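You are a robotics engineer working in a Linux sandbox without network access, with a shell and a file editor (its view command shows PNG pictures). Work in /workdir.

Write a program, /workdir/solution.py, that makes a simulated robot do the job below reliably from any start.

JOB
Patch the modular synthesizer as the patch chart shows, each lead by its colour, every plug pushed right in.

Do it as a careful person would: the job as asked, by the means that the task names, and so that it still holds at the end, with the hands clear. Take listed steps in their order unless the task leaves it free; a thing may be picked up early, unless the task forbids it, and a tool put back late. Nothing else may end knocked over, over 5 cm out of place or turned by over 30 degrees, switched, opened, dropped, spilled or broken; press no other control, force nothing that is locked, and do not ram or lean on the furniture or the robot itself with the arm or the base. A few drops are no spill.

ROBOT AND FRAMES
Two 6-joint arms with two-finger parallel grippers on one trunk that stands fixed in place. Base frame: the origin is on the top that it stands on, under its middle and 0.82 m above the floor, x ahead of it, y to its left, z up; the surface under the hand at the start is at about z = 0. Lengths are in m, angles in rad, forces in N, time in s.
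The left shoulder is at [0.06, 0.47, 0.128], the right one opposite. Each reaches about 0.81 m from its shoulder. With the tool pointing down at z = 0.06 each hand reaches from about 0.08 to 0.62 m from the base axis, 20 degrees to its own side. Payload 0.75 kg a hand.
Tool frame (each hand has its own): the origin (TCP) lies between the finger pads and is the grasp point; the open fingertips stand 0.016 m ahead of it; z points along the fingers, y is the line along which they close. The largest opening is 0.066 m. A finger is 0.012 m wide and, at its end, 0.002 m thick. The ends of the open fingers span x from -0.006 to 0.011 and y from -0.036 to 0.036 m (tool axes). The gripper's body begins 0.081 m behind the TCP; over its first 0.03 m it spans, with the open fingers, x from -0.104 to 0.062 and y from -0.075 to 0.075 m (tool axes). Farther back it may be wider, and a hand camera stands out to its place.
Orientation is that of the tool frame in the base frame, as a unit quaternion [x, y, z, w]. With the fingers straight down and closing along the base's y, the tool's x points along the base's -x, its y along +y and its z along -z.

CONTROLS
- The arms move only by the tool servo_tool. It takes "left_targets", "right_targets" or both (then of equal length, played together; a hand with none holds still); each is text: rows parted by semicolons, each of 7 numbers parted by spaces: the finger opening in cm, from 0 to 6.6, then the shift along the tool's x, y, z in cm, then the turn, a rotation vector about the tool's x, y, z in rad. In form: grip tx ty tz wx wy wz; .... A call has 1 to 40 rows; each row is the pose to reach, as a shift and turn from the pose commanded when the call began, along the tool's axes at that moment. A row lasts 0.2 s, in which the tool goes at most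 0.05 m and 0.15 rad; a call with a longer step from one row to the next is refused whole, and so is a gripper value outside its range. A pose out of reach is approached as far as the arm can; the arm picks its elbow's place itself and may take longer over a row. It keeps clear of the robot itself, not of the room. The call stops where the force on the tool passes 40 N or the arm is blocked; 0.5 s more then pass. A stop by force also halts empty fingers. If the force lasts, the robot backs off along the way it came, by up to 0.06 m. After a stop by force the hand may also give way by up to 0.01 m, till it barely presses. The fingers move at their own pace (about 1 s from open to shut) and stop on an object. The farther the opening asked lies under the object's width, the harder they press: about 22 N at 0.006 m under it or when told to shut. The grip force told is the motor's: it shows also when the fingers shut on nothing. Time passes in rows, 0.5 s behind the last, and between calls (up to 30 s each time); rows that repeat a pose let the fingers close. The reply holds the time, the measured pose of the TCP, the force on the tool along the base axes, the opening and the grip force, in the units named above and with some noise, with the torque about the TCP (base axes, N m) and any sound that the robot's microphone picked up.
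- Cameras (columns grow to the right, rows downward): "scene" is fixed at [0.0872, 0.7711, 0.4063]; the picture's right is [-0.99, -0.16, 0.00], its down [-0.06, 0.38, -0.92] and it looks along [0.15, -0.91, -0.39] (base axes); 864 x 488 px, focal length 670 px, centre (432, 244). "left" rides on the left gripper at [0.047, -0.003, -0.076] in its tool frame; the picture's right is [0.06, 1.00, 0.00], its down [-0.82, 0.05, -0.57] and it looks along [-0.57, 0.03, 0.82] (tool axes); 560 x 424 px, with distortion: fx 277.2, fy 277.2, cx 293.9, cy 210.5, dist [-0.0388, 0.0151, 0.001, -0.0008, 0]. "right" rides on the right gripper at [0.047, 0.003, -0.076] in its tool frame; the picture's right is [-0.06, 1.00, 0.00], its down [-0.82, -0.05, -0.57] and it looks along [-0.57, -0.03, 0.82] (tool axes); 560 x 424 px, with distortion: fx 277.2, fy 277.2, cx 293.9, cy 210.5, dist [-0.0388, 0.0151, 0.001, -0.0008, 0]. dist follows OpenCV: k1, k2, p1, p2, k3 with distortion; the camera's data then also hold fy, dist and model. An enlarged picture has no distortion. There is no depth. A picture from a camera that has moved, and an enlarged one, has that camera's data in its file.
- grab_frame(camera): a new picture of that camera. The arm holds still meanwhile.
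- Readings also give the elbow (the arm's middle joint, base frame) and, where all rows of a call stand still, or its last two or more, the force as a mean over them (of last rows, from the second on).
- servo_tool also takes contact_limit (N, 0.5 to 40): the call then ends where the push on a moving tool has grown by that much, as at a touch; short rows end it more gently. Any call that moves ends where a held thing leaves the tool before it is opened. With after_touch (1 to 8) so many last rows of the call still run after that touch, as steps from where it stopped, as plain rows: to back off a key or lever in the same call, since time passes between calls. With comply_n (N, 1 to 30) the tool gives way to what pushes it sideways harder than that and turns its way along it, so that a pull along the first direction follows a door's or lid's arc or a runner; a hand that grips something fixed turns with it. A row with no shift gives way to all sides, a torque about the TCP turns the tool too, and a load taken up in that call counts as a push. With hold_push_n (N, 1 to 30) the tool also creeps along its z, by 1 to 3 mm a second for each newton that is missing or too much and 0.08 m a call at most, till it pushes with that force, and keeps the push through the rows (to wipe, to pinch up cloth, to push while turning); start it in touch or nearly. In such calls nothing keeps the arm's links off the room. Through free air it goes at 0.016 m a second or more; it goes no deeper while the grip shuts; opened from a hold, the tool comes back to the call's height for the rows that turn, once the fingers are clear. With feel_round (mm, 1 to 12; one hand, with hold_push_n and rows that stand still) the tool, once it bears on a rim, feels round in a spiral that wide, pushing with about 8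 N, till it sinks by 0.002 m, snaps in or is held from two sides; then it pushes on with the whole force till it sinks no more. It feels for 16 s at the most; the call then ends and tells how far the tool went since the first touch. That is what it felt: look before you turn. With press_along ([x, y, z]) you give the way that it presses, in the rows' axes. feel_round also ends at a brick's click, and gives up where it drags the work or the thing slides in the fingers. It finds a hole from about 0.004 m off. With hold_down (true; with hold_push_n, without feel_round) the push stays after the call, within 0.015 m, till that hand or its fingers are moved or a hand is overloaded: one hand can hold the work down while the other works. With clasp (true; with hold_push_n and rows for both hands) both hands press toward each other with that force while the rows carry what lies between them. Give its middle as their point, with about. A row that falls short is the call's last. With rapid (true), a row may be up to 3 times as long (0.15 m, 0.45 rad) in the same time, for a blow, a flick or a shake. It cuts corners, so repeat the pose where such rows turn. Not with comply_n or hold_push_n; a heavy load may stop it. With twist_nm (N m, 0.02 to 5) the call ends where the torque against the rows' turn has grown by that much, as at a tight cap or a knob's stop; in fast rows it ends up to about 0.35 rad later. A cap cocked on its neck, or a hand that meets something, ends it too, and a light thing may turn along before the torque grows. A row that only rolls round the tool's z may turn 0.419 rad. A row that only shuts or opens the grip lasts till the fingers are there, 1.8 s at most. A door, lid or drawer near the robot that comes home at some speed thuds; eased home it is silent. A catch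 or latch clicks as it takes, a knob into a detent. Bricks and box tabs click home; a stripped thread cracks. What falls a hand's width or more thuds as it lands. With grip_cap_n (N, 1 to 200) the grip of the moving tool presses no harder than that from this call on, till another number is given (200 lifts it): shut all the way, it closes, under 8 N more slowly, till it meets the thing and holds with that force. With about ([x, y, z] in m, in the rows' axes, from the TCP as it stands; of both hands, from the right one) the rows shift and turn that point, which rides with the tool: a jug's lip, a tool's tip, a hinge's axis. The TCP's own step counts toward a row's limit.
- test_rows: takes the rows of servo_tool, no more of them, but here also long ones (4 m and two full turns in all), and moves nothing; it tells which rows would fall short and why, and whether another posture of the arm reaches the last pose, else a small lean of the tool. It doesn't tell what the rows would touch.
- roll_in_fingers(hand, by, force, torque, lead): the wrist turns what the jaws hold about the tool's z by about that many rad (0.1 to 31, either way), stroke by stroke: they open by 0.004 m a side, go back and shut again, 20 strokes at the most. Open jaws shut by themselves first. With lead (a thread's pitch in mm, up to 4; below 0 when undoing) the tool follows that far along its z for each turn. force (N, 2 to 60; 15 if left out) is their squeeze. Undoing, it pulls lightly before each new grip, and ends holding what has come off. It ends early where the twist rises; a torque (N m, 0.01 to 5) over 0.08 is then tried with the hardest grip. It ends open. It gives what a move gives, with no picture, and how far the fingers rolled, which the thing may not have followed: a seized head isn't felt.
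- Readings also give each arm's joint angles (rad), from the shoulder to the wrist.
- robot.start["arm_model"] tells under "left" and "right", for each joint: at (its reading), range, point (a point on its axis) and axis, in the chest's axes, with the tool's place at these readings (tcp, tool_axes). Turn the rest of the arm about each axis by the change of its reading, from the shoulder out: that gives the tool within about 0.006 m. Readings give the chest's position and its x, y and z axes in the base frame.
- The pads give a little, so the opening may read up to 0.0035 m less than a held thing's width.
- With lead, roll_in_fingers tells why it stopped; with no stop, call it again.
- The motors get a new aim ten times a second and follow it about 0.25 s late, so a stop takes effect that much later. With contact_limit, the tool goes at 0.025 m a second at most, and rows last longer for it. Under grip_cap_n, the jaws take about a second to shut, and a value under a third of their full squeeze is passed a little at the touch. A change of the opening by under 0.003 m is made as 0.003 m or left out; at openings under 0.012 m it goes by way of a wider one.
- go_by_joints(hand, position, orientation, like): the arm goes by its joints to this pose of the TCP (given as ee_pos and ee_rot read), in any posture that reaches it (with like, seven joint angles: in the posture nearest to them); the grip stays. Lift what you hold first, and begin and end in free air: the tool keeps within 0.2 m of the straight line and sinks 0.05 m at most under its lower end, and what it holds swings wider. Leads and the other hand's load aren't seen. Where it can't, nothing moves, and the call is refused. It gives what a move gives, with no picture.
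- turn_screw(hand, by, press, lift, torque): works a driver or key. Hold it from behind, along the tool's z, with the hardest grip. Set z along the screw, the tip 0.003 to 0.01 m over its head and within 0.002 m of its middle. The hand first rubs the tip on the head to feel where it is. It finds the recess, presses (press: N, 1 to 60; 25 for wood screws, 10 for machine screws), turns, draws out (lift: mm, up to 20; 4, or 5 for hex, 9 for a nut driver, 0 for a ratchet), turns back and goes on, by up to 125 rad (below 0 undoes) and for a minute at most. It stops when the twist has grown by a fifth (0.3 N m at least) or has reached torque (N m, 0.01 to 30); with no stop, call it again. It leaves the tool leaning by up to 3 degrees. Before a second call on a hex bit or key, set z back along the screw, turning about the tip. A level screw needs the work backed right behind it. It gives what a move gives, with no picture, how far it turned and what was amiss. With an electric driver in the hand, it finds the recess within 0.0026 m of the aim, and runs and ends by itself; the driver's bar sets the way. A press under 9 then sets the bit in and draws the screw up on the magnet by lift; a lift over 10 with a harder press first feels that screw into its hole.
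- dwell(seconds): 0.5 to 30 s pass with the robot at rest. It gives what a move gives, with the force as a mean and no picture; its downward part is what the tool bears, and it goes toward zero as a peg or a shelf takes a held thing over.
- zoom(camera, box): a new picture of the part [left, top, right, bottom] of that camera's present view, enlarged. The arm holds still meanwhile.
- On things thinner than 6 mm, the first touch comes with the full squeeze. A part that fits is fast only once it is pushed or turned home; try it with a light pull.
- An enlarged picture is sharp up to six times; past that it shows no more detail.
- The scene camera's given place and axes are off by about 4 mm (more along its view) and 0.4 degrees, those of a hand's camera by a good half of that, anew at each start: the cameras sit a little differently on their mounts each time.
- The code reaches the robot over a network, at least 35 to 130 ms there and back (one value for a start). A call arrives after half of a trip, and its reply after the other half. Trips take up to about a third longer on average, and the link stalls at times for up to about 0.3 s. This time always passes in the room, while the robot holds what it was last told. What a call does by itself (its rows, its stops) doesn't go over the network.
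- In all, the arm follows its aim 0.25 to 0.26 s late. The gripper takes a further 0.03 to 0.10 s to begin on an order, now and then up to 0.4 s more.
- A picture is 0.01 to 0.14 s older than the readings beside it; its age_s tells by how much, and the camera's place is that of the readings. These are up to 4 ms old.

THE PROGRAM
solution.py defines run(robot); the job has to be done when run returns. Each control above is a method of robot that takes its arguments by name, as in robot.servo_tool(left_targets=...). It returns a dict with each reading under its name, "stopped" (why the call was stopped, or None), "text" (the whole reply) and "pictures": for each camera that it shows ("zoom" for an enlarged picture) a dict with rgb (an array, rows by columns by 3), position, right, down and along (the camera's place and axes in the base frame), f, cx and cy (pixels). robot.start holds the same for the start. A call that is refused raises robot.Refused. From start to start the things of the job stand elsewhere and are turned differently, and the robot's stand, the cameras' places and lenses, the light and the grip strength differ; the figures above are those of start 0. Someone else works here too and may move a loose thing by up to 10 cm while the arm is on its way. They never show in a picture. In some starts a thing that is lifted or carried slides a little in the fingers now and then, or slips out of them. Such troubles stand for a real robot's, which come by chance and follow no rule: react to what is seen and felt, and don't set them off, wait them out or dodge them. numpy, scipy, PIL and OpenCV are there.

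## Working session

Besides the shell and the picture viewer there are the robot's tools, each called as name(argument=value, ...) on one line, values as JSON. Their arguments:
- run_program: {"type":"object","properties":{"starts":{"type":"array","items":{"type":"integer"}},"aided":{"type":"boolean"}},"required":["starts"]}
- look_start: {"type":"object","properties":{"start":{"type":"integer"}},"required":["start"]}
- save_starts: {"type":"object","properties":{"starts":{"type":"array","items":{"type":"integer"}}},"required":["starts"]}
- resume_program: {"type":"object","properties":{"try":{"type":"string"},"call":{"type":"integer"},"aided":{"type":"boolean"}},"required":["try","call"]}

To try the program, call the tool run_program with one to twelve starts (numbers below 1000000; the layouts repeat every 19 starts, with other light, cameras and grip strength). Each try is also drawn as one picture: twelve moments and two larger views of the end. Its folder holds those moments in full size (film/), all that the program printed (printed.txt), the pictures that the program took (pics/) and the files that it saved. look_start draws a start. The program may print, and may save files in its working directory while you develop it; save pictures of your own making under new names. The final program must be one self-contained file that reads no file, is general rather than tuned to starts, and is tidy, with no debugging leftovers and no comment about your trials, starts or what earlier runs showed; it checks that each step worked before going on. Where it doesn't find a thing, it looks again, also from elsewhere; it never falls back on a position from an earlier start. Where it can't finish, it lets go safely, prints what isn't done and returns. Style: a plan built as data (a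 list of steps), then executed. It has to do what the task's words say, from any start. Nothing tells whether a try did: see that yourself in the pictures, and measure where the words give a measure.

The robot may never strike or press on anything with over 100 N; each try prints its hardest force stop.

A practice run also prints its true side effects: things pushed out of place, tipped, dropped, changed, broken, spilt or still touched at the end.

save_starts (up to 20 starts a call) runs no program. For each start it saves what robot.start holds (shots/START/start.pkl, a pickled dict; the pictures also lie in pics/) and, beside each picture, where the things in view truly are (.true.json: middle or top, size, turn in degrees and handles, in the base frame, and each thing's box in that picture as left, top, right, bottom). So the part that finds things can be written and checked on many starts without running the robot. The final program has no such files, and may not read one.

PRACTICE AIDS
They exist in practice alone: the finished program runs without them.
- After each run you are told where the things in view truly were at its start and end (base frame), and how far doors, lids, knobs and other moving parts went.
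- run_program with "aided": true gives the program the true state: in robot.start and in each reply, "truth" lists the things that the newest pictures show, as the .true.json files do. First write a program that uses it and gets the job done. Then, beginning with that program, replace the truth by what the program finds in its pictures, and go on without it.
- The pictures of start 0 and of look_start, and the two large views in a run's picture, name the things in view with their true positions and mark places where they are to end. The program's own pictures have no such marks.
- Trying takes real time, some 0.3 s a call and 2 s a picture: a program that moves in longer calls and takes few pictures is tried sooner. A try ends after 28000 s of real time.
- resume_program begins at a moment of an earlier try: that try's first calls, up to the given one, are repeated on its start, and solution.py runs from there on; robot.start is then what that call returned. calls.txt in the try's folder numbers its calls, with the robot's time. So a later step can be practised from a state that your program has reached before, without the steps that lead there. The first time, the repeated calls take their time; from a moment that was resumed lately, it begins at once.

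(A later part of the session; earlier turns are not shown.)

```bash
cd /workdir; cat src/g_job.py | sed -n 1,400p
```

```text
# ---------------------------------------------------------------- moving about and looking

HOME_WITHIN, JAMMED_FROM = 0.0005, 0.0016


class Lead:
    """A patch lead: its colour and jacks, where a loose plug of it is about, and its plugs and cord as last seen."""

    def __init__(self, colour, *jacks):
        self.colour, self.name, self.jacks = colour, name_of(colour), list(jacks)
        self.place, self.loose, self.cord, self.pulls = None, [], None, 0


def persist(action, *arguments):
    """Do something, with up to three tries."""
    for _ in range(2):
        try:
            return action(*arguments)
        except Trouble as trouble:
            say(f"{trouble}; trying again")
    return action(*arguments)


def patch_of(centre, half):
    """A few points that span a level patch."""
    return centre + box(half[0] * np.linspace(-1, 1, 5), half[1] * np.linspace(-1, 1, 5), (0,))


def tinge(view, lead, place):
    """How much of a lead's colour a view shows where a plug would stand in the jack at `place`."""
    return view.sample(likeness(view, lead.colour), along_plug((place, -UP))[None]).mean()


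def agree(views):
    """Shift the cameras of some close views so that all show the jacks where the first does; returns its shift."""
    known = [view for view in views if view.shift is not None]
    for view in known[1:]:
        view.place, view.shift = view.place + known[0].shift - view.shift, known[0].shift
    return known[0].shift if known else np.zeros(3)


class Workplace:
    """The two hands, and what they have seen.  `plugged` jacks hold a plug, and `home` ones one that is right in."""

    def __init__(self, robot):
        self.link = Link(robot)
        self.hands = left, right = [Hand(self.link, name) for name in HANDS]
        self.room = Room([hand.chain.shoulder for hand in self.hands])
        left.other, right.other = right, left
        for hand in self.hands:
            hand.parked = hand.chain.true_joints(np.array([0.3, 0.9 * hand.chain.shoulder[1], 0.25]), tool_axes(np.pi))
        self.panel, self.chart, self.leads = None, None, []
        self.plugged, self.home = set(), set()

    def go(self, hand, q):
        """Take a hand to a posture by a clear way; an empty other hand makes room if need be."""
        other = hand.other
        if hand.chain.room(q) < 0:
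            raise Trouble(f"the {hand.name} hand can't reach that far")
        near = other.hold is None and hand_gap(hand, q, hand.opening(), (other.joints(), other.opening())) < 0.02
        path = None if near else self.room.route(hand, q)
        if path is None and other.hold is None and np.abs(other.joints() - other.parked).max() > 0.1:
            self.park(other)
            path = self.room.route(hand, q)
        if path is None:
            raise Trouble(f"the {hand.name} hand finds no clear way")
        hand.follow(path)
        hand.rest()

    def park(self, hand):
        path = self.room.route(hand, hand.parked)
        if path is None:
            raise Trouble(f"the {hand.name} hand finds no way out")
        hand.follow(path)

    def go_to_see(self, hands, points, distances, wish, other=None):
        """Take the best placed of some empty hands to where it sees these points, and the other out of its sight."""
        options = [(*self.room.viewpoint(hand, points, distances, wish, other), hand) for hand in hands if hand.hold is None]
        q, _, hand = min(options, key=lambda option: option[1])
        if q is None:
            raise Trouble(f"no hand can look at {np.round(points.mean(0), 2)}")
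        hand.grip, rest = WIDE, hand.other
        if rest.hold is None and other is None:
            hidden = [1 - np.mean(in_sight(hand.imagine(q, WIDE, (posture, WIDE)), points)) for posture in (rest.joints(), rest.parked)]
            if hidden[0] > hidden[1] + 0.05:
                self.park(rest)
        self.go(hand, q)
        return hand

    def views_of(self, points, distances, most, look=lambda hand: hand.look(), along=-UP, apart=0.55, steepest=1.0):
        """The growing list of up to so many pictures of some points, each from a new side, from the second on."""
        views = []
        while len(views) < most:
            wish = looking(along, [unit(points.mean(0) - view.place) for view in views], apart, steepest)
            views.append(look(persist(self.go_to_see, self.hands, points, distances, wish)))
            if len(views) > 1:
                yield views

    def jack_view(self, hand, jacks):
        """An enlarged view of some jacks; its `shift` tells how far off it shows them, or those near by."""
        places = np.array([self.panel.jack(jack) for jack in jacks])
        view = hand.look(places.mean(0) + 0.017 * UP, 0.1 + norm(np.ptp(places, axis=0)) / 2)
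        rings = self.panel.rings(view, 0.0025)
        empty = set(rings) - self.plugged
        shifts = [view.on_level([rings[jack]], PANEL_Z)[0] - self.panel.jack(jack) for jack in empty & set(jacks) or empty or rings]
        view.shift = np.median(shifts, 0) if shifts else None
        return view

    def refurnish(self, but=None):
        cords = [lead.cord for lead in self.leads if lead.cord is not None]
        self.room.furnish(self.panel, self.chart, self.plugged - {but}, cords)

    def seated(self, lead):
        """The plugs of a lead that are in their jacks."""
        return [(self.panel.jack(jack), -UP) for jack in lead.jacks if jack in self.plugged]

    def calibrate(self):
        """Find the panel, and fit both arms' errors to views of it."""
        calibration = Calibration(dict(zip(HANDS, self.hands)))
        for hand in self.hands:
            hand.grip = WIDE
        for x, y in ((0.28, -0.06), (0.3, -0.18), (0.3, 0.06), (0.22, -0.1), (0.37, -0.1), (0.22, 0.06), (0.37, 0.06)):
            hand = self.go_to_see(self.hands, patch_of([x, y, PANEL_Z], (0.07, 0.21)), (0.28, 0.42), looking())
            if calibration.add(hand.look()):
                break
        else:
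            raise Trouble("the synthesizer is not to be seen")
        self.room.furnish(calibration.panel)
        for hand in self.hands[::-1]:
            self.park(hand.other)
            good = 0
            for q in calibration.viewpoints(hand, 8):
                self.go(hand, q)
                good += calibration.add(hand.look())
            if good < 5:
                raise Trouble(f"the {hand.name} camera can't make out the panel")
        self.panel = calibration.panel
        self.refurnish()

    def read_chart(self):
        """Read the leads off the chart, which leans behind the synthesizer."""
        frame, readings, sightings = np.array([Y, unit([0.6, 0, 0.8]), unit([0.8, 0, -0.6])]), [], []
        middle, sights = self.panel.centre + [0.29, 0.0, 0.07], []
        for shift in (0.0, 0.0, 0.1, -0.1, 0.0, 0.05, -0.05, 0.17, -0.17):
            points = middle + box(np.linspace(-0.13, 0.13, 7) + shift * (not readings), (-0.05, 0, 0.05), (0,)) @ frame
            view = self.go_to_see(self.hands, points, (0.38, 0.46), looking(frame[2], sights[:2], 0.35)).look()
            discs, colours = chart_discs(view)
            if not discs:
                continue
            readings.append((view, discs))
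            sightings.append(colours)
            sights.append(view.rays([np.mean(list(discs.values()), 0)])[0])
            middle = nearest_point([view.place for view, _ in readings], sights, middle)
            patch = read_patch(sightings)
            if patch:
                self.chart, self.leads = chart_corners(readings, middle), [Lead(*lead) for lead in patch]
                return self.refurnish()
        raise Trouble("the chart can't be read")

    def zones(self):
        """The middles of the patches in which leads may lie."""
        around = [(0, 0.23), (0, -0.23), (0, 0), (-0.15, 0.1), (-0.15, -0.1), (0.13, 0.1), (0.13, -0.1), (0, 0.38), (0, -0.38)]
        return self.panel.world(np.c_[around, np.full(len(around), 0.02 - PANEL_Z)])

    def spot_plugs(self, lead, views, near, within):
        """Note the loose plugs of a lead that some views show: those neither in a jack nor marks on the chart."""
        seats = np.reshape([self.panel.jack(jack) + z * UP for jack in self.plugged for z in (0.012, 0.024, 0.036)], (-1, 3))
        plugs = [plug for plug in search_plugs(views, lead.colour, near, within) if middle_of(plug)[2] > 0.003
                 and Body([self.chart]).distance(middle_of(plug)) > 0.002 and np.all(norm(seats - middle_of(plug)) > 0.0095)]
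        if plugs:
            lead.loose, lead.place = plugs[:2 - len(self.seated(lead))], middle_of(plugs[0])
        return plugs

    def find_leads(self):
        """See where the leads lie, on either side of the synthesizer."""
        for middle in self.zones()[:2]:
            views = next(self.views_of(patch_of(middle, (0.14, 0.04)), (0.27, 0.36), 2))
            for lead in self.leads:
                self.spot_plugs(lead, views, middle, 0.25)

    def whereabouts(self, lead):
        """The places at which to look for a loose plug of a lead, the likeliest first."""
        places, zones = [] if lead.place is None else [lead.place], self.zones()
        for place, _ in self.seated(lead):
            places = [there + unit(place - there) * [1, 1, 0] * beyond(norm(place - there), 0.23) for there in places]
            places += [] if lead.cord is None else [lead.cord[-1]]
            zones = zones[norm(zones - place) < CORD + 0.08]
        return places + list(zones[np.argsort(norm(zones - places[0]))] if places else zones)

    def locate(self, lead):
        """Look for a loose plug of a lead: first where it is thought to be, then all round."""
        for i, place in enumerate(self.whereabouts(lead)):
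            for views in self.views_of(patch_of(place, (0.06, 0.06)), (0.24, 0.36), 3 if i < 2 else 2):
                if self.spot_plugs(lead, views, place, 0.25):
                    return
        raise Trouble(f"no loose {lead.name} plug is to be seen")

    def place_panel(self, views):
        """Find the synthesizer in views from above, whether or not it has been moved; tells whether that worked."""
        panels = [refine_panel(view, self.panel if len(self.panel.rings(view)) >= 3 else guess_panel(view, self.panel))
                  for view in views]
        stands = np.reshape([panel.stand for panel in panels if panel], (-1, 3))
        alike = max(([other for other in stands if norm((other - stand) * [1, 1, 0.1]) < 0.003] for stand in stands), key=len, default=[])
        if len(alike) < 2:
            return sum(len(self.panel.rings(view)) for view in views) >= 4
        panel = Panel(*np.mean(alike, 0))
        if norm(panel.world(GRID) - self.panel.world(GRID)).max() > 0.0017:
            self.panel = panel
        return True

    def trace(self, lead, views):
        """Note how a lead with a plug in a jack runs; tells whether the views bear that out."""
        plugs, lead.loose = self.seated(lead), []
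        if len(plugs) == 1:
            self.spot_plugs(lead, views, plugs[0][0], CORD + 0.05)
        lead.cord, score = trace_cord(views, lead.colour, *(plugs + lead.loose)[:2])
        return score > 0.2 and len(plugs + lead.loose) == 2

    def survey(self):
        """Look from above: where the synthesizer stands, whether its plugs are still there, and how the cords run."""
        for hand in self.hands:
            if hand.hold is None and brush(hand.pose(), AJAR, self.room.cords, 0.06) > 0:
                self.park(hand)
        carried = any(hand.hold for hand in self.hands)
        leads = [lead for lead in self.leads if self.seated(lead) and not (carried and lead.cord is None)]
        points = np.vstack([patch_of(self.panel.centre + 0.05 * UP, (0.11, 0.18))]
                           + [patch_of(self.whereabouts(lead)[0], (0.04, 0.03)) for lead in leads if len(self.seated(lead)) == 1])
        placed = False
        for views in self.views_of(points, (0.32, 0.42), 5):
            placed = placed or (len(views) > 2 and self.place_panel(views))
            leads = [lead for lead in leads if not (placed and self.trace(lead, views))]
            if placed and not leads:
                break
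        if not placed:
            raise Trouble("the synthesizer is not to be seen")
        for lead in self.leads:
            lead.cord = lead.cord if self.seated(lead) else None
            for jack in self.home.intersection(lead.jacks):
                if max(tinge(view, lead, self.panel.jack(jack)) for view in views) < 0.3:
                    self.home.discard(jack)
        self.refurnish()

    def close_views(self, jacks, most):
        """The growing list of close views of the plugs in some jacks, from their sides."""
        points = np.vstack([along_plug((self.panel.jack(jack), -UP)) for jack in jacks])
        along = unit(0.5 * X - np.sign(points[:, 1].mean()) * 0.5 * Y - UP)
        for views in self.views_of(points, (0.24, 0.36), most, lambda hand: self.jack_view(hand, jacks), along, 0.8, 0.84):
            yield views, agree(views)

    def examine(self, lead, jack):
        """The plug in a jack as it stands; None if there is none."""
        place = self.panel.jack(jack)
        for views, shift in self.close_views([jack], 5):
            height = measure_seat(views, lead.colour, place + shift)
            if height is not None:
                return place + shift + height * UP, -UP
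        plug = measure_plug(views, lead.colour, (place + 0.004 * UP, -UP))
        if plug is not None and norm((plug[0] - place)[:2]) < 0.004:
            return plug
        if np.median([tinge(view, lead, place) for view in views]) > 0.45:
            raise Trouble(f"the {lead.name} plug in jack {jack} can't be made out")
        return None


# ---------------------------------------------------------------- the job

STIFFNESS = np.array([200.0, 215.0, 230.0, 70.0, 60.0, 10.0])
FAULTS = (Trouble, ArithmeticError, ValueError, cv2.error)
TRIES, ROUNDS = 9, 3


def covers(lead, jack):
    """Whether a lead, its cord laid to the back, would lie over a jack."""
    offsets = JACKS[jack] - np.linspace(*(JACKS[key] for key in lead.jacks), 20)
    return np.any((np.abs(offsets[:, 1]) < 0.02) & (offsets[:, 0] > -0.01))


class Job(Workplace):
    """The steps of the plan, and what they are made of."""

    # ---- taking a plug

    def choose_grasp(self, lead, plugs, setting_costs, favourite=None):
        """The best grasp of one of some loose plugs.  If even that is awkward, the plug is pulled free first."""
        grasps = [self.room.plan_grasp(hand, plug, setting_costs) for hand in self.hands for plug in plugs]
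        grasp = min(filter(None, grasps), key=lambda grasp: grasp.cost - 12 * (grasp.hand is favourite), default=None)
        if grasp is None or grasp.cost > 16 * 3 ** lead.pulls:
            lead.pulls += 1
            if self.pull_free(lead, plugs[0]):
                raise Trouble(f"the {lead.name} plug had to be pulled free")
        if grasp is None:
            raise Trouble(f"no hand can take the {lead.name} plug")
        return grasp

    def pick_up(self, lead, jack):
        """Take a loose plug of a lead; returns the hand that holds it."""
        if not lead.loose:
            self.locate(lead)
        plugs, lead.loose, seated = lead.loose, [], self.seated(lead)
        hold, toward = hold_at(UPRIGHT, ON_BARREL), top_of((seated + plugs)[0])
        costs = {hand.name: self.room.plan_setting(hand, hold, self.panel.jack(jack), toward)[1] for hand in self.hands}
        grasp = self.choose_grasp(lead, plugs, costs)
        hand, lead.place, above = grasp.hand, middle_of(grasp.plug), backed(grasp.pose, 0.05)
        far_end = (seated + [plug for plug in plugs if plug is not grasp.plug] + plugs)[0]
        sight = unit(lead.place - hand.camera_at(*above)[0])
        views = [self.go_to_see([hand], along_plug(grasp.plug), (0.17, 0.3), looking(-UP, [sight], 0.6)).look(lead.place, 0.1)]
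        hand.grip = AJAR
        self.go(hand, hand.chain.true_joints(*above))
        plug = measure_plug([hand.look(lead.place, 0.1)] + views, lead.colour, grasp.plug)
        if plug is None:
            raise Trouble(f"the {lead.name} plug is not where it was seen")
        grasp = self.choose_grasp(lead, [plug], costs, hand)
        hand = grasp.hand
        hand.grip = grasp.opening
        self.go(hand, hand.chain.true_joints(*backed(grasp.pose, 0.04)))
        self.close_on(hand, grasp.hold, grasp.pose)
        self.room.far_end, self.room.tethered = far_end, bool(seated)
        lead.cord, lead.place = None, lead.place if seated else middle_of(far_end)
        self.refurnish()
        hand.move(*raised(hand.pose(), 0.04))
        self.check_held(hand)
        return hand

    def close_on(self, hand, hold, pose):
        """Go in along the fingers and grip a plug."""
        hand.move(*backed(pose, 0.009))
        hand.settle(*backed(pose, 0.009), 0.0015, PAD, 2)
        hand.move(*pose, pace=0.004)
        for within in (0.0015, 0.0015, 0.002, 0.0025, 0.003, 0.003):
            hand.settle(*pose, 0.0007, PAD, 3)
            hand.rest()
            if norm(hand.miss(*pose, PAD)) < within:
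                break
        else:
            raise Trouble(f"the {hand.name} hand doesn't get to the plug")
        hand.set_grip(0.0)
        self.check_held(hand)
        hand.hold = hold

    def check_held(self, hand):
        if not hand.grips_plug():
            raise Trouble(f"the {hand.name} hand has no plug in its fingers")

    def let_go(self, hand, opening, way):
        """Open the fingers and back out along them, as far as the arm can."""
        hand.set_grip(opening)
        hand.hold, pose = None, hand.pose()
        ways = way * np.linspace(0.25, 1, 4)
        postures = hand.chain.true_joints(*backed(pose, ways[:, None]))
        clear = (hand.chain.room(postures) > 0.0) & ((ways < 0.056) | (self.room.gap(hand, postures, opening) > 0.01))
        if clear[0]:
            hand.move(*backed(pose, ways[np.cumprod(clear).sum() - 1]))
        hand.rest()

    def hand_over(self, giver, lead, jack):
        """Pass the plug to the other hand: upright if it is held by its pin, and else by its pin."""
        taker, meeting = giver.other, self.room.plan_meeting(giver, self.panel.jack(jack))
        if meeting is None:
            raise Trouble("the hands find no way to meet")
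        q, pose, hold = meeting
        self.go(giver, q)
        self.check_held(giver)
        taker.grip = AJAR
        self.go(taker, taker.chain.true_joints(*backed(pose, 0.06)))
        taker.move(*backed(pose, 0.03))
        taker.rest()
        guess = to_world(giver.pose(), giver.hold)
        plug = measure_plug([eye.look(middle_of(guess), 0.08) for eye in (taker, giver)], lead.colour, guess)
        if plug is None:
            raise Trouble(f"the {lead.name} plug can't be made out in the {giver.name} hand")
        giver.hold, pose = to_tool(giver.pose(), plug), aim(plug, hold, pose[1], 0.05)
        if gripper(AJAR).gap(pose, gripper(giver.opening()), giver.pose()) < -0.001:
            raise Trouble("the plug has shifted in the fingers")
        self.close_on(taker, hold, pose)
        self.let_go(giver, AJAR, 0.1)
        self.check_held(taker)
        return taker

    # ---- setting a plug

    def bring_over(self, hand, jack):
        """Bring an upright plug high over its jack; returns the pose at which it will be home."""
        for _ in range(3):
            panel, place = self.panel, self.panel.jack(jack)
            pose, _ = self.room.plan_setting(hand, hand.hold, place, top_of(self.room.far_end))
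            if pose is None:
                raise Trouble(f"the {hand.name} hand can't reach jack {jack}")
            self.go(hand, hand.chain.true_joints(*raised(pose, 0.07)))
            self.check_held(hand)
            if len(panel.rings(hand.look())) < 3:
                self.survey()
            if self.panel is panel:
                return pose
        raise Trouble("the synthesizer is not where it was")

    def watch(self, hand, pose, place, sights):
        """Place the other hand's camera so that it sees a plug go into its jack, from the side and from a new one."""
        postures = np.vstack([hand.chain.true_joints(*raised(pose, (0.02, 0.0, 0.07))), hand.chain.true_joints(*backed(pose, 0.05))])
```

```bash
cd /workdir; cat src/g_job.py | sed -n 401,770p
```

```text
        points = place + np.array([0.0, 0.004, 0.008, 0.011, 0.014, 0.017, 0.02, 0.024, 0.03, 0.04])[:, None] * UP
        heading, novelty = unit(pose[1][:2, 0]), looking(np.zeros(3), sights, 0.45)

        def wish(sights):
            return 2.5 * (unit(sights[:, :2]) @ heading) ** 2 + 8 * (sights[:, 2] + 0.62) ** 2 + novelty(sights)

        self.go_to_see([hand.other], points, (0.25, 0.42), wish, (postures, 0.012))
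        sights.append(unit(place - hand.other.camera_at(*hand.other.pose())[0]))

    def sight_pin(self, hand, lead, jack, pose, sights):
        """Measure the plug that hovers over a jack; returns the jack's place as the holder sees it."""
        views = [self.jack_view(eye, [jack]) for eye in (hand, hand.other)[:1 + bool(sights)]]
        held = views[0].tcp, views[0].tool_axes
        for _ in range(3):
            self.watch(hand, pose, self.panel.jack(jack), sights)
            views.append(self.jack_view(hand.other, [jack]))
            shift, rough = agree(views), measure_plug(views, lead.colour, to_world(held, hand.hold))
            plug, sure = measure_pin(views, lead.colour, rough or to_world(held, hand.hold))
            if sure:
                break
        if not sure and rough is None:
            raise Trouble(f"the {lead.name} plug can't be made out in the {hand.name} hand")
        hand.hold = to_tool(held, plug)
        return self.panel.jack(jack) + shift

    def set_plug(self, hand, lead, jack):
        """Bring an upright plug to its jack, slip it in and push it home."""
        (p, rot), sights, nudge = self.bring_over(hand, jack), [], np.zeros(3)
        for _ in range(4):
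            hand.move(p + 0.02 * UP, rot, pace=0.015)
            hand.settle(p + 0.02 * UP, rot, 0.003, hand.hold[0], 2)
            hand.rest()
            self.check_held(hand)
            place = self.sight_pin(hand, lead, jack, (p, rot), sights)
            if not is_upright(hand.hold):
                break
            p, rot = aim((place + nudge, -UP), hand.hold, rot)
            if self.enter(hand, p, rot):
                return self.push_home(hand, lead, jack, place, rot)
            nudge -= 0.5 * self.stray(hand, lead, jack)
            nudge -= unit(nudge) * beyond(norm(nudge), 0.0014)
        hand.move(p + 0.07 * UP, rot)
        raise Trouble(f"the pin doesn't find jack {jack}" if is_upright(hand.hold) else "the plug has shifted in the fingers")

    def stray(self, hand, lead, jack):
        """How far beside its jack both cameras see the tip of a pin that didn't go in."""
        views = [self.jack_view(eye, [jack]) for eye in (hand, hand.other)]
        place = self.panel.jack(jack) + agree(views)
        plug, sure = measure_pin(views, lead.colour, to_world((views[0].tcp, views[0].tool_axes), hand.hold))
        return sure * (plug[0] + PIN * plug[1] - place) * [1, 1, 0]

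    def height(self, hand, p, rot):
        """How far the plug in a hand is above where the pose (p, rot) has it."""
        return hand.miss(p, rot, hand.hold[0])[2]

    def enter(self, hand, p, rot):
        """Slip the pin into the jack with a light push; tells whether it is in.

        The joints stick and slip, so the pin is aimed over and over until it stops on the arc
        along which the shoulder will take it to the hole.
        """
        tip = hand.hold[0] + PIN * hand.hold[1]
        for within in np.linspace(0.0003, 0.0008, 14):
            off, arc = hand.miss(p + PIN * UP, rot, tip), hand.chain.jacobian(hand.joints(), tip)[:, 1]
            if norm(off - arc * off[2] / arc[2]) < within and -0.0005 < off[2] < 0.0065:
                break
            hand.move(p + PIN * UP + arc * np.clip(off[2], 0.002, 0.0045) / arc[2], rot, pace=0.003)
        hand.sink(off[2] + 0.004, tip)
        if self.height(hand, p, rot) > 0.0105:
            self.push(hand, p, rot, (2, 4))
        if self.height(hand, p, rot) > 0.0112:
            return False
        hand.way = np.sign(hand.chain.true_joints(p, rot) - hand.chain.true_joints(p + PIN * UP, rot)) * [0, 1, 1, 1, 1, 1]
        return True

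    def push(self, hand, p, rot, forces):
        """Push straight down.  The soft joints would push askew, so each is wound up by its share."""
        pad, side = hand.hold[0] - hand.hold[1] * slant_and_behind(hand.hold)[1], np.zeros(3)
        for force in forces:
            q = hand.chain.true_joints(p + beyond(self.height(hand, p, rot), 0.003) * UP, rot)
            wind = hand.chain.jacobian(q, hand.hold[0]).T @ (side - force * UP) / STIFFNESS
            hand.servo([hand.chain.read_pose(q + hand.lead[:, 0] + hand.lead[:, 1] * hand.way + wind)] * 3)
            side[:2] -= 600 * hand.miss(p, rot, pad)[:2]
            if force >= 8 and self.height(hand, p, rot) < 0.0:
                break

    def standing(self, hand, lead, jack):
        """Both cameras' views of a plug in its jack, the jack's place in them, and how far the plug stands out."""
        views = [self.jack_view(eye, [jack]) for eye in (hand, hand.other)]
        place = self.panel.jack(jack) + agree(views)
        return views, place, measure_seat(views, lead.colour, place)

    def push_home(self, hand, lead, jack, place, rot):
        """Push a plug that is in its jack until it is seen to be home, and let it go."""
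        self.plugged.add(jack)
        if lead.cord is None:
            lead.cord = arch((place, -UP), self.room.far_end)
        for forces in ((2, 5, 8, 10, 12, 14, 15), (5, 9, 12, 15, 17), (6, 10, 14, 17, 20), (6, 10, 14, 17, 20)):
            self.push(hand, *aim((place, -UP), hand.hold, rot, 0.02), forces)
            hand.rest()
            views, place, height = self.standing(hand, lead, jack)
            if height is None or height < HOME_WITHIN:
                break
            plug = place + height * UP, -UP
            hand.hold = to_tool(hand.pose(), measure_plug(views, lead.colour, plug) or plug)
            if not is_upright(hand.hold):
                break
        else:
            if height > JAMMED_FROM:
                self.draw_out(hand, lead, jack)
                raise Trouble(f"the {lead.name} plug jams in jack {jack}")
        self.let_go(hand, 0.019, 0.04)
        self.refurnish()
        _, _, height = self.standing(hand, lead, jack)
        if height is None or height > HOME_WITHIN:
            raise Trouble(f"the {lead.name} plug is not seen to be home in jack {jack}")
        self.home.add(jack)

    def draw_out(self, hand, lead, jack):
        """Take a plug out of its jack again and lay it down, so that a loop of its cord can spring open."""
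        hand.move(*raised(hand.pose(), 0.022), pace=0.004)
        self.plugged.discard(jack)
        hand.move(*raised(hand.pose(), 0.05))
        self.lay_down(hand, lead)

    def press_again(self, lead, jack):
        """Look at a jack in which a plug was left, and push that home if it stands out."""
        plug, hold = self.examine(lead, jack), hold_at(UPRIGHT, ON_BARREL)
        if plug is None:
            self.plugged.discard(jack)
            lead.place = self.panel.jack(jack)
            raise Trouble(f"jack {jack} has no plug in it")
        if plug[0][2] < PANEL_Z + HOME_WITHIN:
            return self.home.add(jack)
        cord = lead.cord if jack == lead.jacks[0] or len(self.seated(lead)) == 1 else lead.cord[::-1]
        self.room.far_end, self.room.tethered = (cord[-1] - (BARREL + RELIEF) * UP, -UP), len(self.seated(lead)) == 2
        self.refurnish(but=jack)
        options = [(*self.room.plan_setting(hand, hold, plug[0], cord[8]), hand) for hand in self.hands]
        pose, _, hand = min(options, key=lambda option: option[1])
        if pose is None:
            raise Trouble(f"no hand can reach jack {jack}")
        hand.grip = 0.019
        self.go(hand, hand.chain.true_joints(*backed(pose, 0.05)))
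        self.watch(hand, pose, self.panel.jack(jack), [])
        views = [self.jack_view(eye, [jack]) for eye in (hand, hand.other)]
        place = self.panel.jack(jack) + agree(views)
        plug = measure_plug(views, lead.colour, plug) or plug
        self.close_on(hand, hold, aim((plug[0], -UP), hold, pose[1]))
        hand.hold = to_tool(hand.pose(), (place + (plug[0][2] - PANEL_Z) * UP, -UP))
        self.push_home(hand, lead, jack, place, pose[1])

    # ---- moving cords

    def pull_cord(self, cord, pulls, anchor):
        """Take a cord with the hand that can best do one of the pulls; returns where it was left, or None.

        The grip is light, so that a cord drawn taut slips through it and doesn't drag the synthesizer.
        """
        options = [(*self.room.plan_pull(hand, cord, pulls), hand) for hand in self.hands if pulls]
        _, rot, path, hand = min(options, key=lambda option: option[0], default=(None,) * 4)
        if path is None:
            return None
        self.park(hand.other)
        hand.grip = AJAR
        self.go(hand, hand.chain.true_joints(*backed((path[0], rot), 0.04)))
        hand.move(path[0], rot, pace=0.015)
        hand.settle(path[0], rot, 0.002, PAD, 2)
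        hand.set_grip(ON_CORD)
        hand.follow(hand.chain.true_joints(path[1:], rot), pace=0.015)
        hand.set_grip(AJAR)
        hand.follow([hand.joints(), *self.room.plan_parting(hand, (path[-1], rot), anchor)])
        return path[-1] + rot @ PAD

    def pull_free(self, lead, plug):
        """Drag a plug that no hand can take to a free spot, by its cord; tells whether a hand could do so."""
        views = list(self.views_of(along_plug(plug, np.linspace(0, 0.1, 11)), (0.24, 0.36), 3))[-1]
        cord, _ = trace_cord(views, lead.colour, measure_plug(views, lead.colour, plug) or plug, length=0.17)
        tops = [top_of(seated) for seated in self.seated(lead)] or [cord[-1] * [1, 1, 0]]
        targets = tops[0] * [1, 1, 0] + self.room.rng.uniform([-0.2, -0.2, 0.04], [0.2, 0.2, 0.06], (3000, 3))
        costs, pulls = 60 * beyond(0.07, self.room.free_space(targets)) + 30 * beyond(0.2, norm(targets[:, :2])), []
        for k in range(4, len(cord) - 1, 2):
            reach, ways = 0.82 * (CORD - k * STEP), norm(targets[:, None] - cord[[0, k]])
            totals = costs + unless(norm(targets - tops[0]) < reach) + 3 * ways[:, 0] + 30 * beyond(0.04, ways.min(1)) + 0.1 * k
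            pulls.append((k, swing(cord[k], targets[np.argmin(totals)], tops, [reach]), totals.min()))
        target = self.pull_cord(cord, pulls, tops[0])
        lead.place = lead.place if target is None else target * [1, 1, 0.4]
        return target is not None

    def dress(self, lead, places):
        """Bend the loop of a finished lead over, so that it lies low and away from some places."""
        tops, s = lead.cord[[0, -1]], np.linspace(0, 1, 12)[:, None, None]
        targets = tops.mean(0) * [1, 1, 0] + self.room.rng.uniform([-0.14, -0.14, 0.06], [0.14, 0.14, 0.12], (6000, 3))
        loops = np.vstack([(1 - s) ** 2 * top + 2 * s * (1 - s) * (top + 0.03 * UP) + s ** 2 * targets for top in tops])
        harm = nuisance(loops, places)
        costs = (60 * harm.max(0) + 200 * harm.mean(0) + 15 * targets[:, 2] - 5 * self.panel.local(targets)[:, 0]
                 + unless(self.room.free_space(targets) > 0.026))
        for other in self.leads:
            if other.place is not None and len(self.seated(other)) < 2:
                costs += 15 * beyond(0.12, norm((targets - other.place)[:, :2]))
        pulls, crossings = [], cdist(lead.cord, lead.cord) < 0.012
        for k in range(len(lead.cord) // 4, 3 * len(lead.cord) // 4 + 1, 2):
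            reaches = 0.8 * np.array([k * STEP, CORD - k * STEP])
            slack = reaches - norm(targets[:, None] - tops)
            totals = (costs + unless(slack.min(1) > 0) + 15 * slack.sum(1) + 6 * crossings[:k - 5, k + 6:].any()
                      + 40 * beyond(abs(k * STEP - CORD / 2), CORD / 6))
            if totals.min() < np.inf:
                pulls.append((k, swing(lead.cord[k], targets[np.argmin(totals)], tops, reaches), totals.min()))
        target = self.pull_cord(lead.cord, pulls, tops.mean(0))
        if target is None:
            raise Trouble("no hand can take the cord")
        lead.cord = loops[:, np.argmin(norm(targets - target))]

    def tidy(self):
        """Bend the finished cords out of the way of the jacks that are still empty."""
        places = np.array([self.panel.jack(jack) for lead in self.leads for jack in lead.jacks if jack not in self.plugged])
        leads = [lead for lead in self.leads if self.home.issuperset(lead.jacks)] if len(places) else []
        for _ in range(3):
            lead = max(leads, key=lambda lead: nuisance(lead.cord, places).max(), default=None)
            if lead is None or nuisance(lead.cord, places).max() < 0.022:
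                return
            leads.remove(lead)
            try:
                self.dress(lead, places)
            except Trouble as trouble:
                say(f"{lead.name} lead: {trouble}")
            self.regroup()

    # ---- the steps

    def lay_down(self, hand, lead):
        """Put the plug in a hand down on a free spot near by, and let it go."""
        q = self.room.plan_laying(hand)
        path = None if q is None else self.room.route(hand, q)
        if path is not None:
            hand.follow(path)
        self.lose(hand, lead)
        self.let_go(hand, AJAR, 0.04)

    def lose(self, hand, lead):
        """Note that the plug of a lead has left a hand."""
        lead.place = hand.pose()[0] * [1, 1, 0] + 0.03 * UP
        lead.cord = arch(self.room.far_end, to_world(hand.pose(), hand.hold))

    def regroup(self):
        """Open the hands that hold no plug, and see how things stand."""
        for hand in self.hands:
            if hand.hold is None and hand.grip < AJAR:
                self.let_go(hand, AJAR, 0.04)
        self.refurnish()
        self.survey()

    def recover(self, lead, jack, give_up):
        """After trouble, part the hands.  One keeps a loose plug, or lays it down if `give_up`."""
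        holders = [hand for hand in self.hands if hand.hold and jack not in self.plugged]
        keeper = next((hand for hand in holders if hand.grips_plug()), None)
        if holders and keeper is None:
            self.lose(holders[0], lead)
        for hand in self.hands:
            if hand is not keeper and hand.grip < WIDE:
                self.let_go(hand, max(hand.grip, 0.019), 0.04)
        if keeper and give_up:
            self.lay_down(keeper, lead)
        self.refurnish()
        if give_up or keeper is None:
            self.survey()

    def plug_in(self, lead, jack):
        """Get a plug of a lead home in a jack."""
        failures = 0
        for hand in self.hands:
            hand.balked = []
        for attempt in range(TRIES):
            try:
                if attempt:
                    self.recover(lead, jack, failures > 3)
                if jack in self.plugged:
                    return self.press_again(lead, jack)
                hand = next((hand for hand in self.hands if hand.hold), None)
                if hand is None:
                    hand, failures = self.pick_up(lead, jack), 0
                for _ in range(3):
                    if is_upright(hand.hold):
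                        return self.set_plug(hand, lead, jack)
                    hand = self.hand_over(hand, lead, jack)
                raise Trouble("the plug doesn't come upright")
            except FAULTS as fault:
                say(f"{lead.name} lead, jack {jack}: {fault}; trying again")
                failures += 1
                for hand in self.hands:
                    if hand.grip < WIDE:
                        hand.balked.append(hand.joints())
        self.recover(lead, jack, True)
        raise Trouble(f"the {lead.name} lead is not home in jack {jack}")

    def inspect(self):
        """Look at all plugs once more, a few at a time, and closely at those that leave a doubt."""
        leads = {jack: lead for lead in self.leads for jack in lead.jacks if jack in self.home}
        for column in range(0, 6, 2):
            heights = {jack: None for jack in leads if jack[0] in (column, column + 1)}
            for views, shift in self.close_views(list(heights), 4) if heights else ():
                heights = {jack: measure_seat(views, leads[jack].colour, self.panel.jack(jack) + shift) if height is None
                           else height for jack, height in heights.items()}
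                if None not in heights.values():
                    break
            for jack in [jack for jack, height in heights.items() if height is None or height > HOME_WITHIN]:
                try:
                    plug = self.examine(leads[jack], jack)
                    if plug is None or plug[0][2] > PANEL_Z + HOME_WITHIN:
                        self.home.discard(jack)
                except Trouble as trouble:
                    say(trouble)

    def withdraw(self):
        """Let go of everything, and take both hands clear."""
        for hand in self.hands:
            if hand.grip < AJAR:
                self.let_go(hand, AJAR, 0.04)
        for hand in sorted(self.hands, key=lambda hand: -hand.pose()[0][2]):
            persist(self.go, hand, hand.parked)

    # ---- the plan

    def undone(self):
        return [(lead, jack) for lead in self.leads for jack in lead.jacks if jack not in self.home]

    def patch_steps(self):
        """The steps for what is still undone.  Leads that would lie over other leads' jacks come last."""
        steps, left = [], [lead for lead in self.leads if not self.home.issuperset(lead.jacks)]
        while left:
            lead = min(left, key=lambda lead: (
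                sum(covers(lead, jack) for other in left if other is not lead for jack in other.jacks), min(lead.jacks)))
            left.remove(lead)
            place = self.panel.centre if lead.place is None else lead.place
            for jack in sorted(set(lead.jacks) - self.home, key=lambda jack: norm(self.panel.jack(jack) - place)):
                steps += [("plug_in", lead, jack), ("survey",)]
            steps.append(("tidy",))
        return steps + [("inspect",)]


def execute(job, plan):
    """Carry out the steps of a plan; tells whether all of them worked."""
    worked = True
    for action, *arguments in plan:
        try:
            getattr(job, action)(*arguments)
        except FAULTS as fault:
            say(f"{action} did not work out: {fault}")
            worked = False
    return worked


def run(robot):
    job = Job(robot)
    preparation = [("calibrate",), ("read_chart",), ("find_leads",)]
    ready = all(any(execute(job, [step]) for _ in range(ROUNDS)) for step in preparation)
    for _ in range(ROUNDS):
        if ready and job.undone():
            execute(job, job.patch_steps())
    execute(job, [("withdraw",)])
    if not job.leads:
        say("Not done: no lead is patched.")
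    for lead, jack in job.undone():
        say(f"Not done: the {lead.name} lead is not home in the jack in column {jack[0] + 1}, row {jack[1] + 1}.")
```

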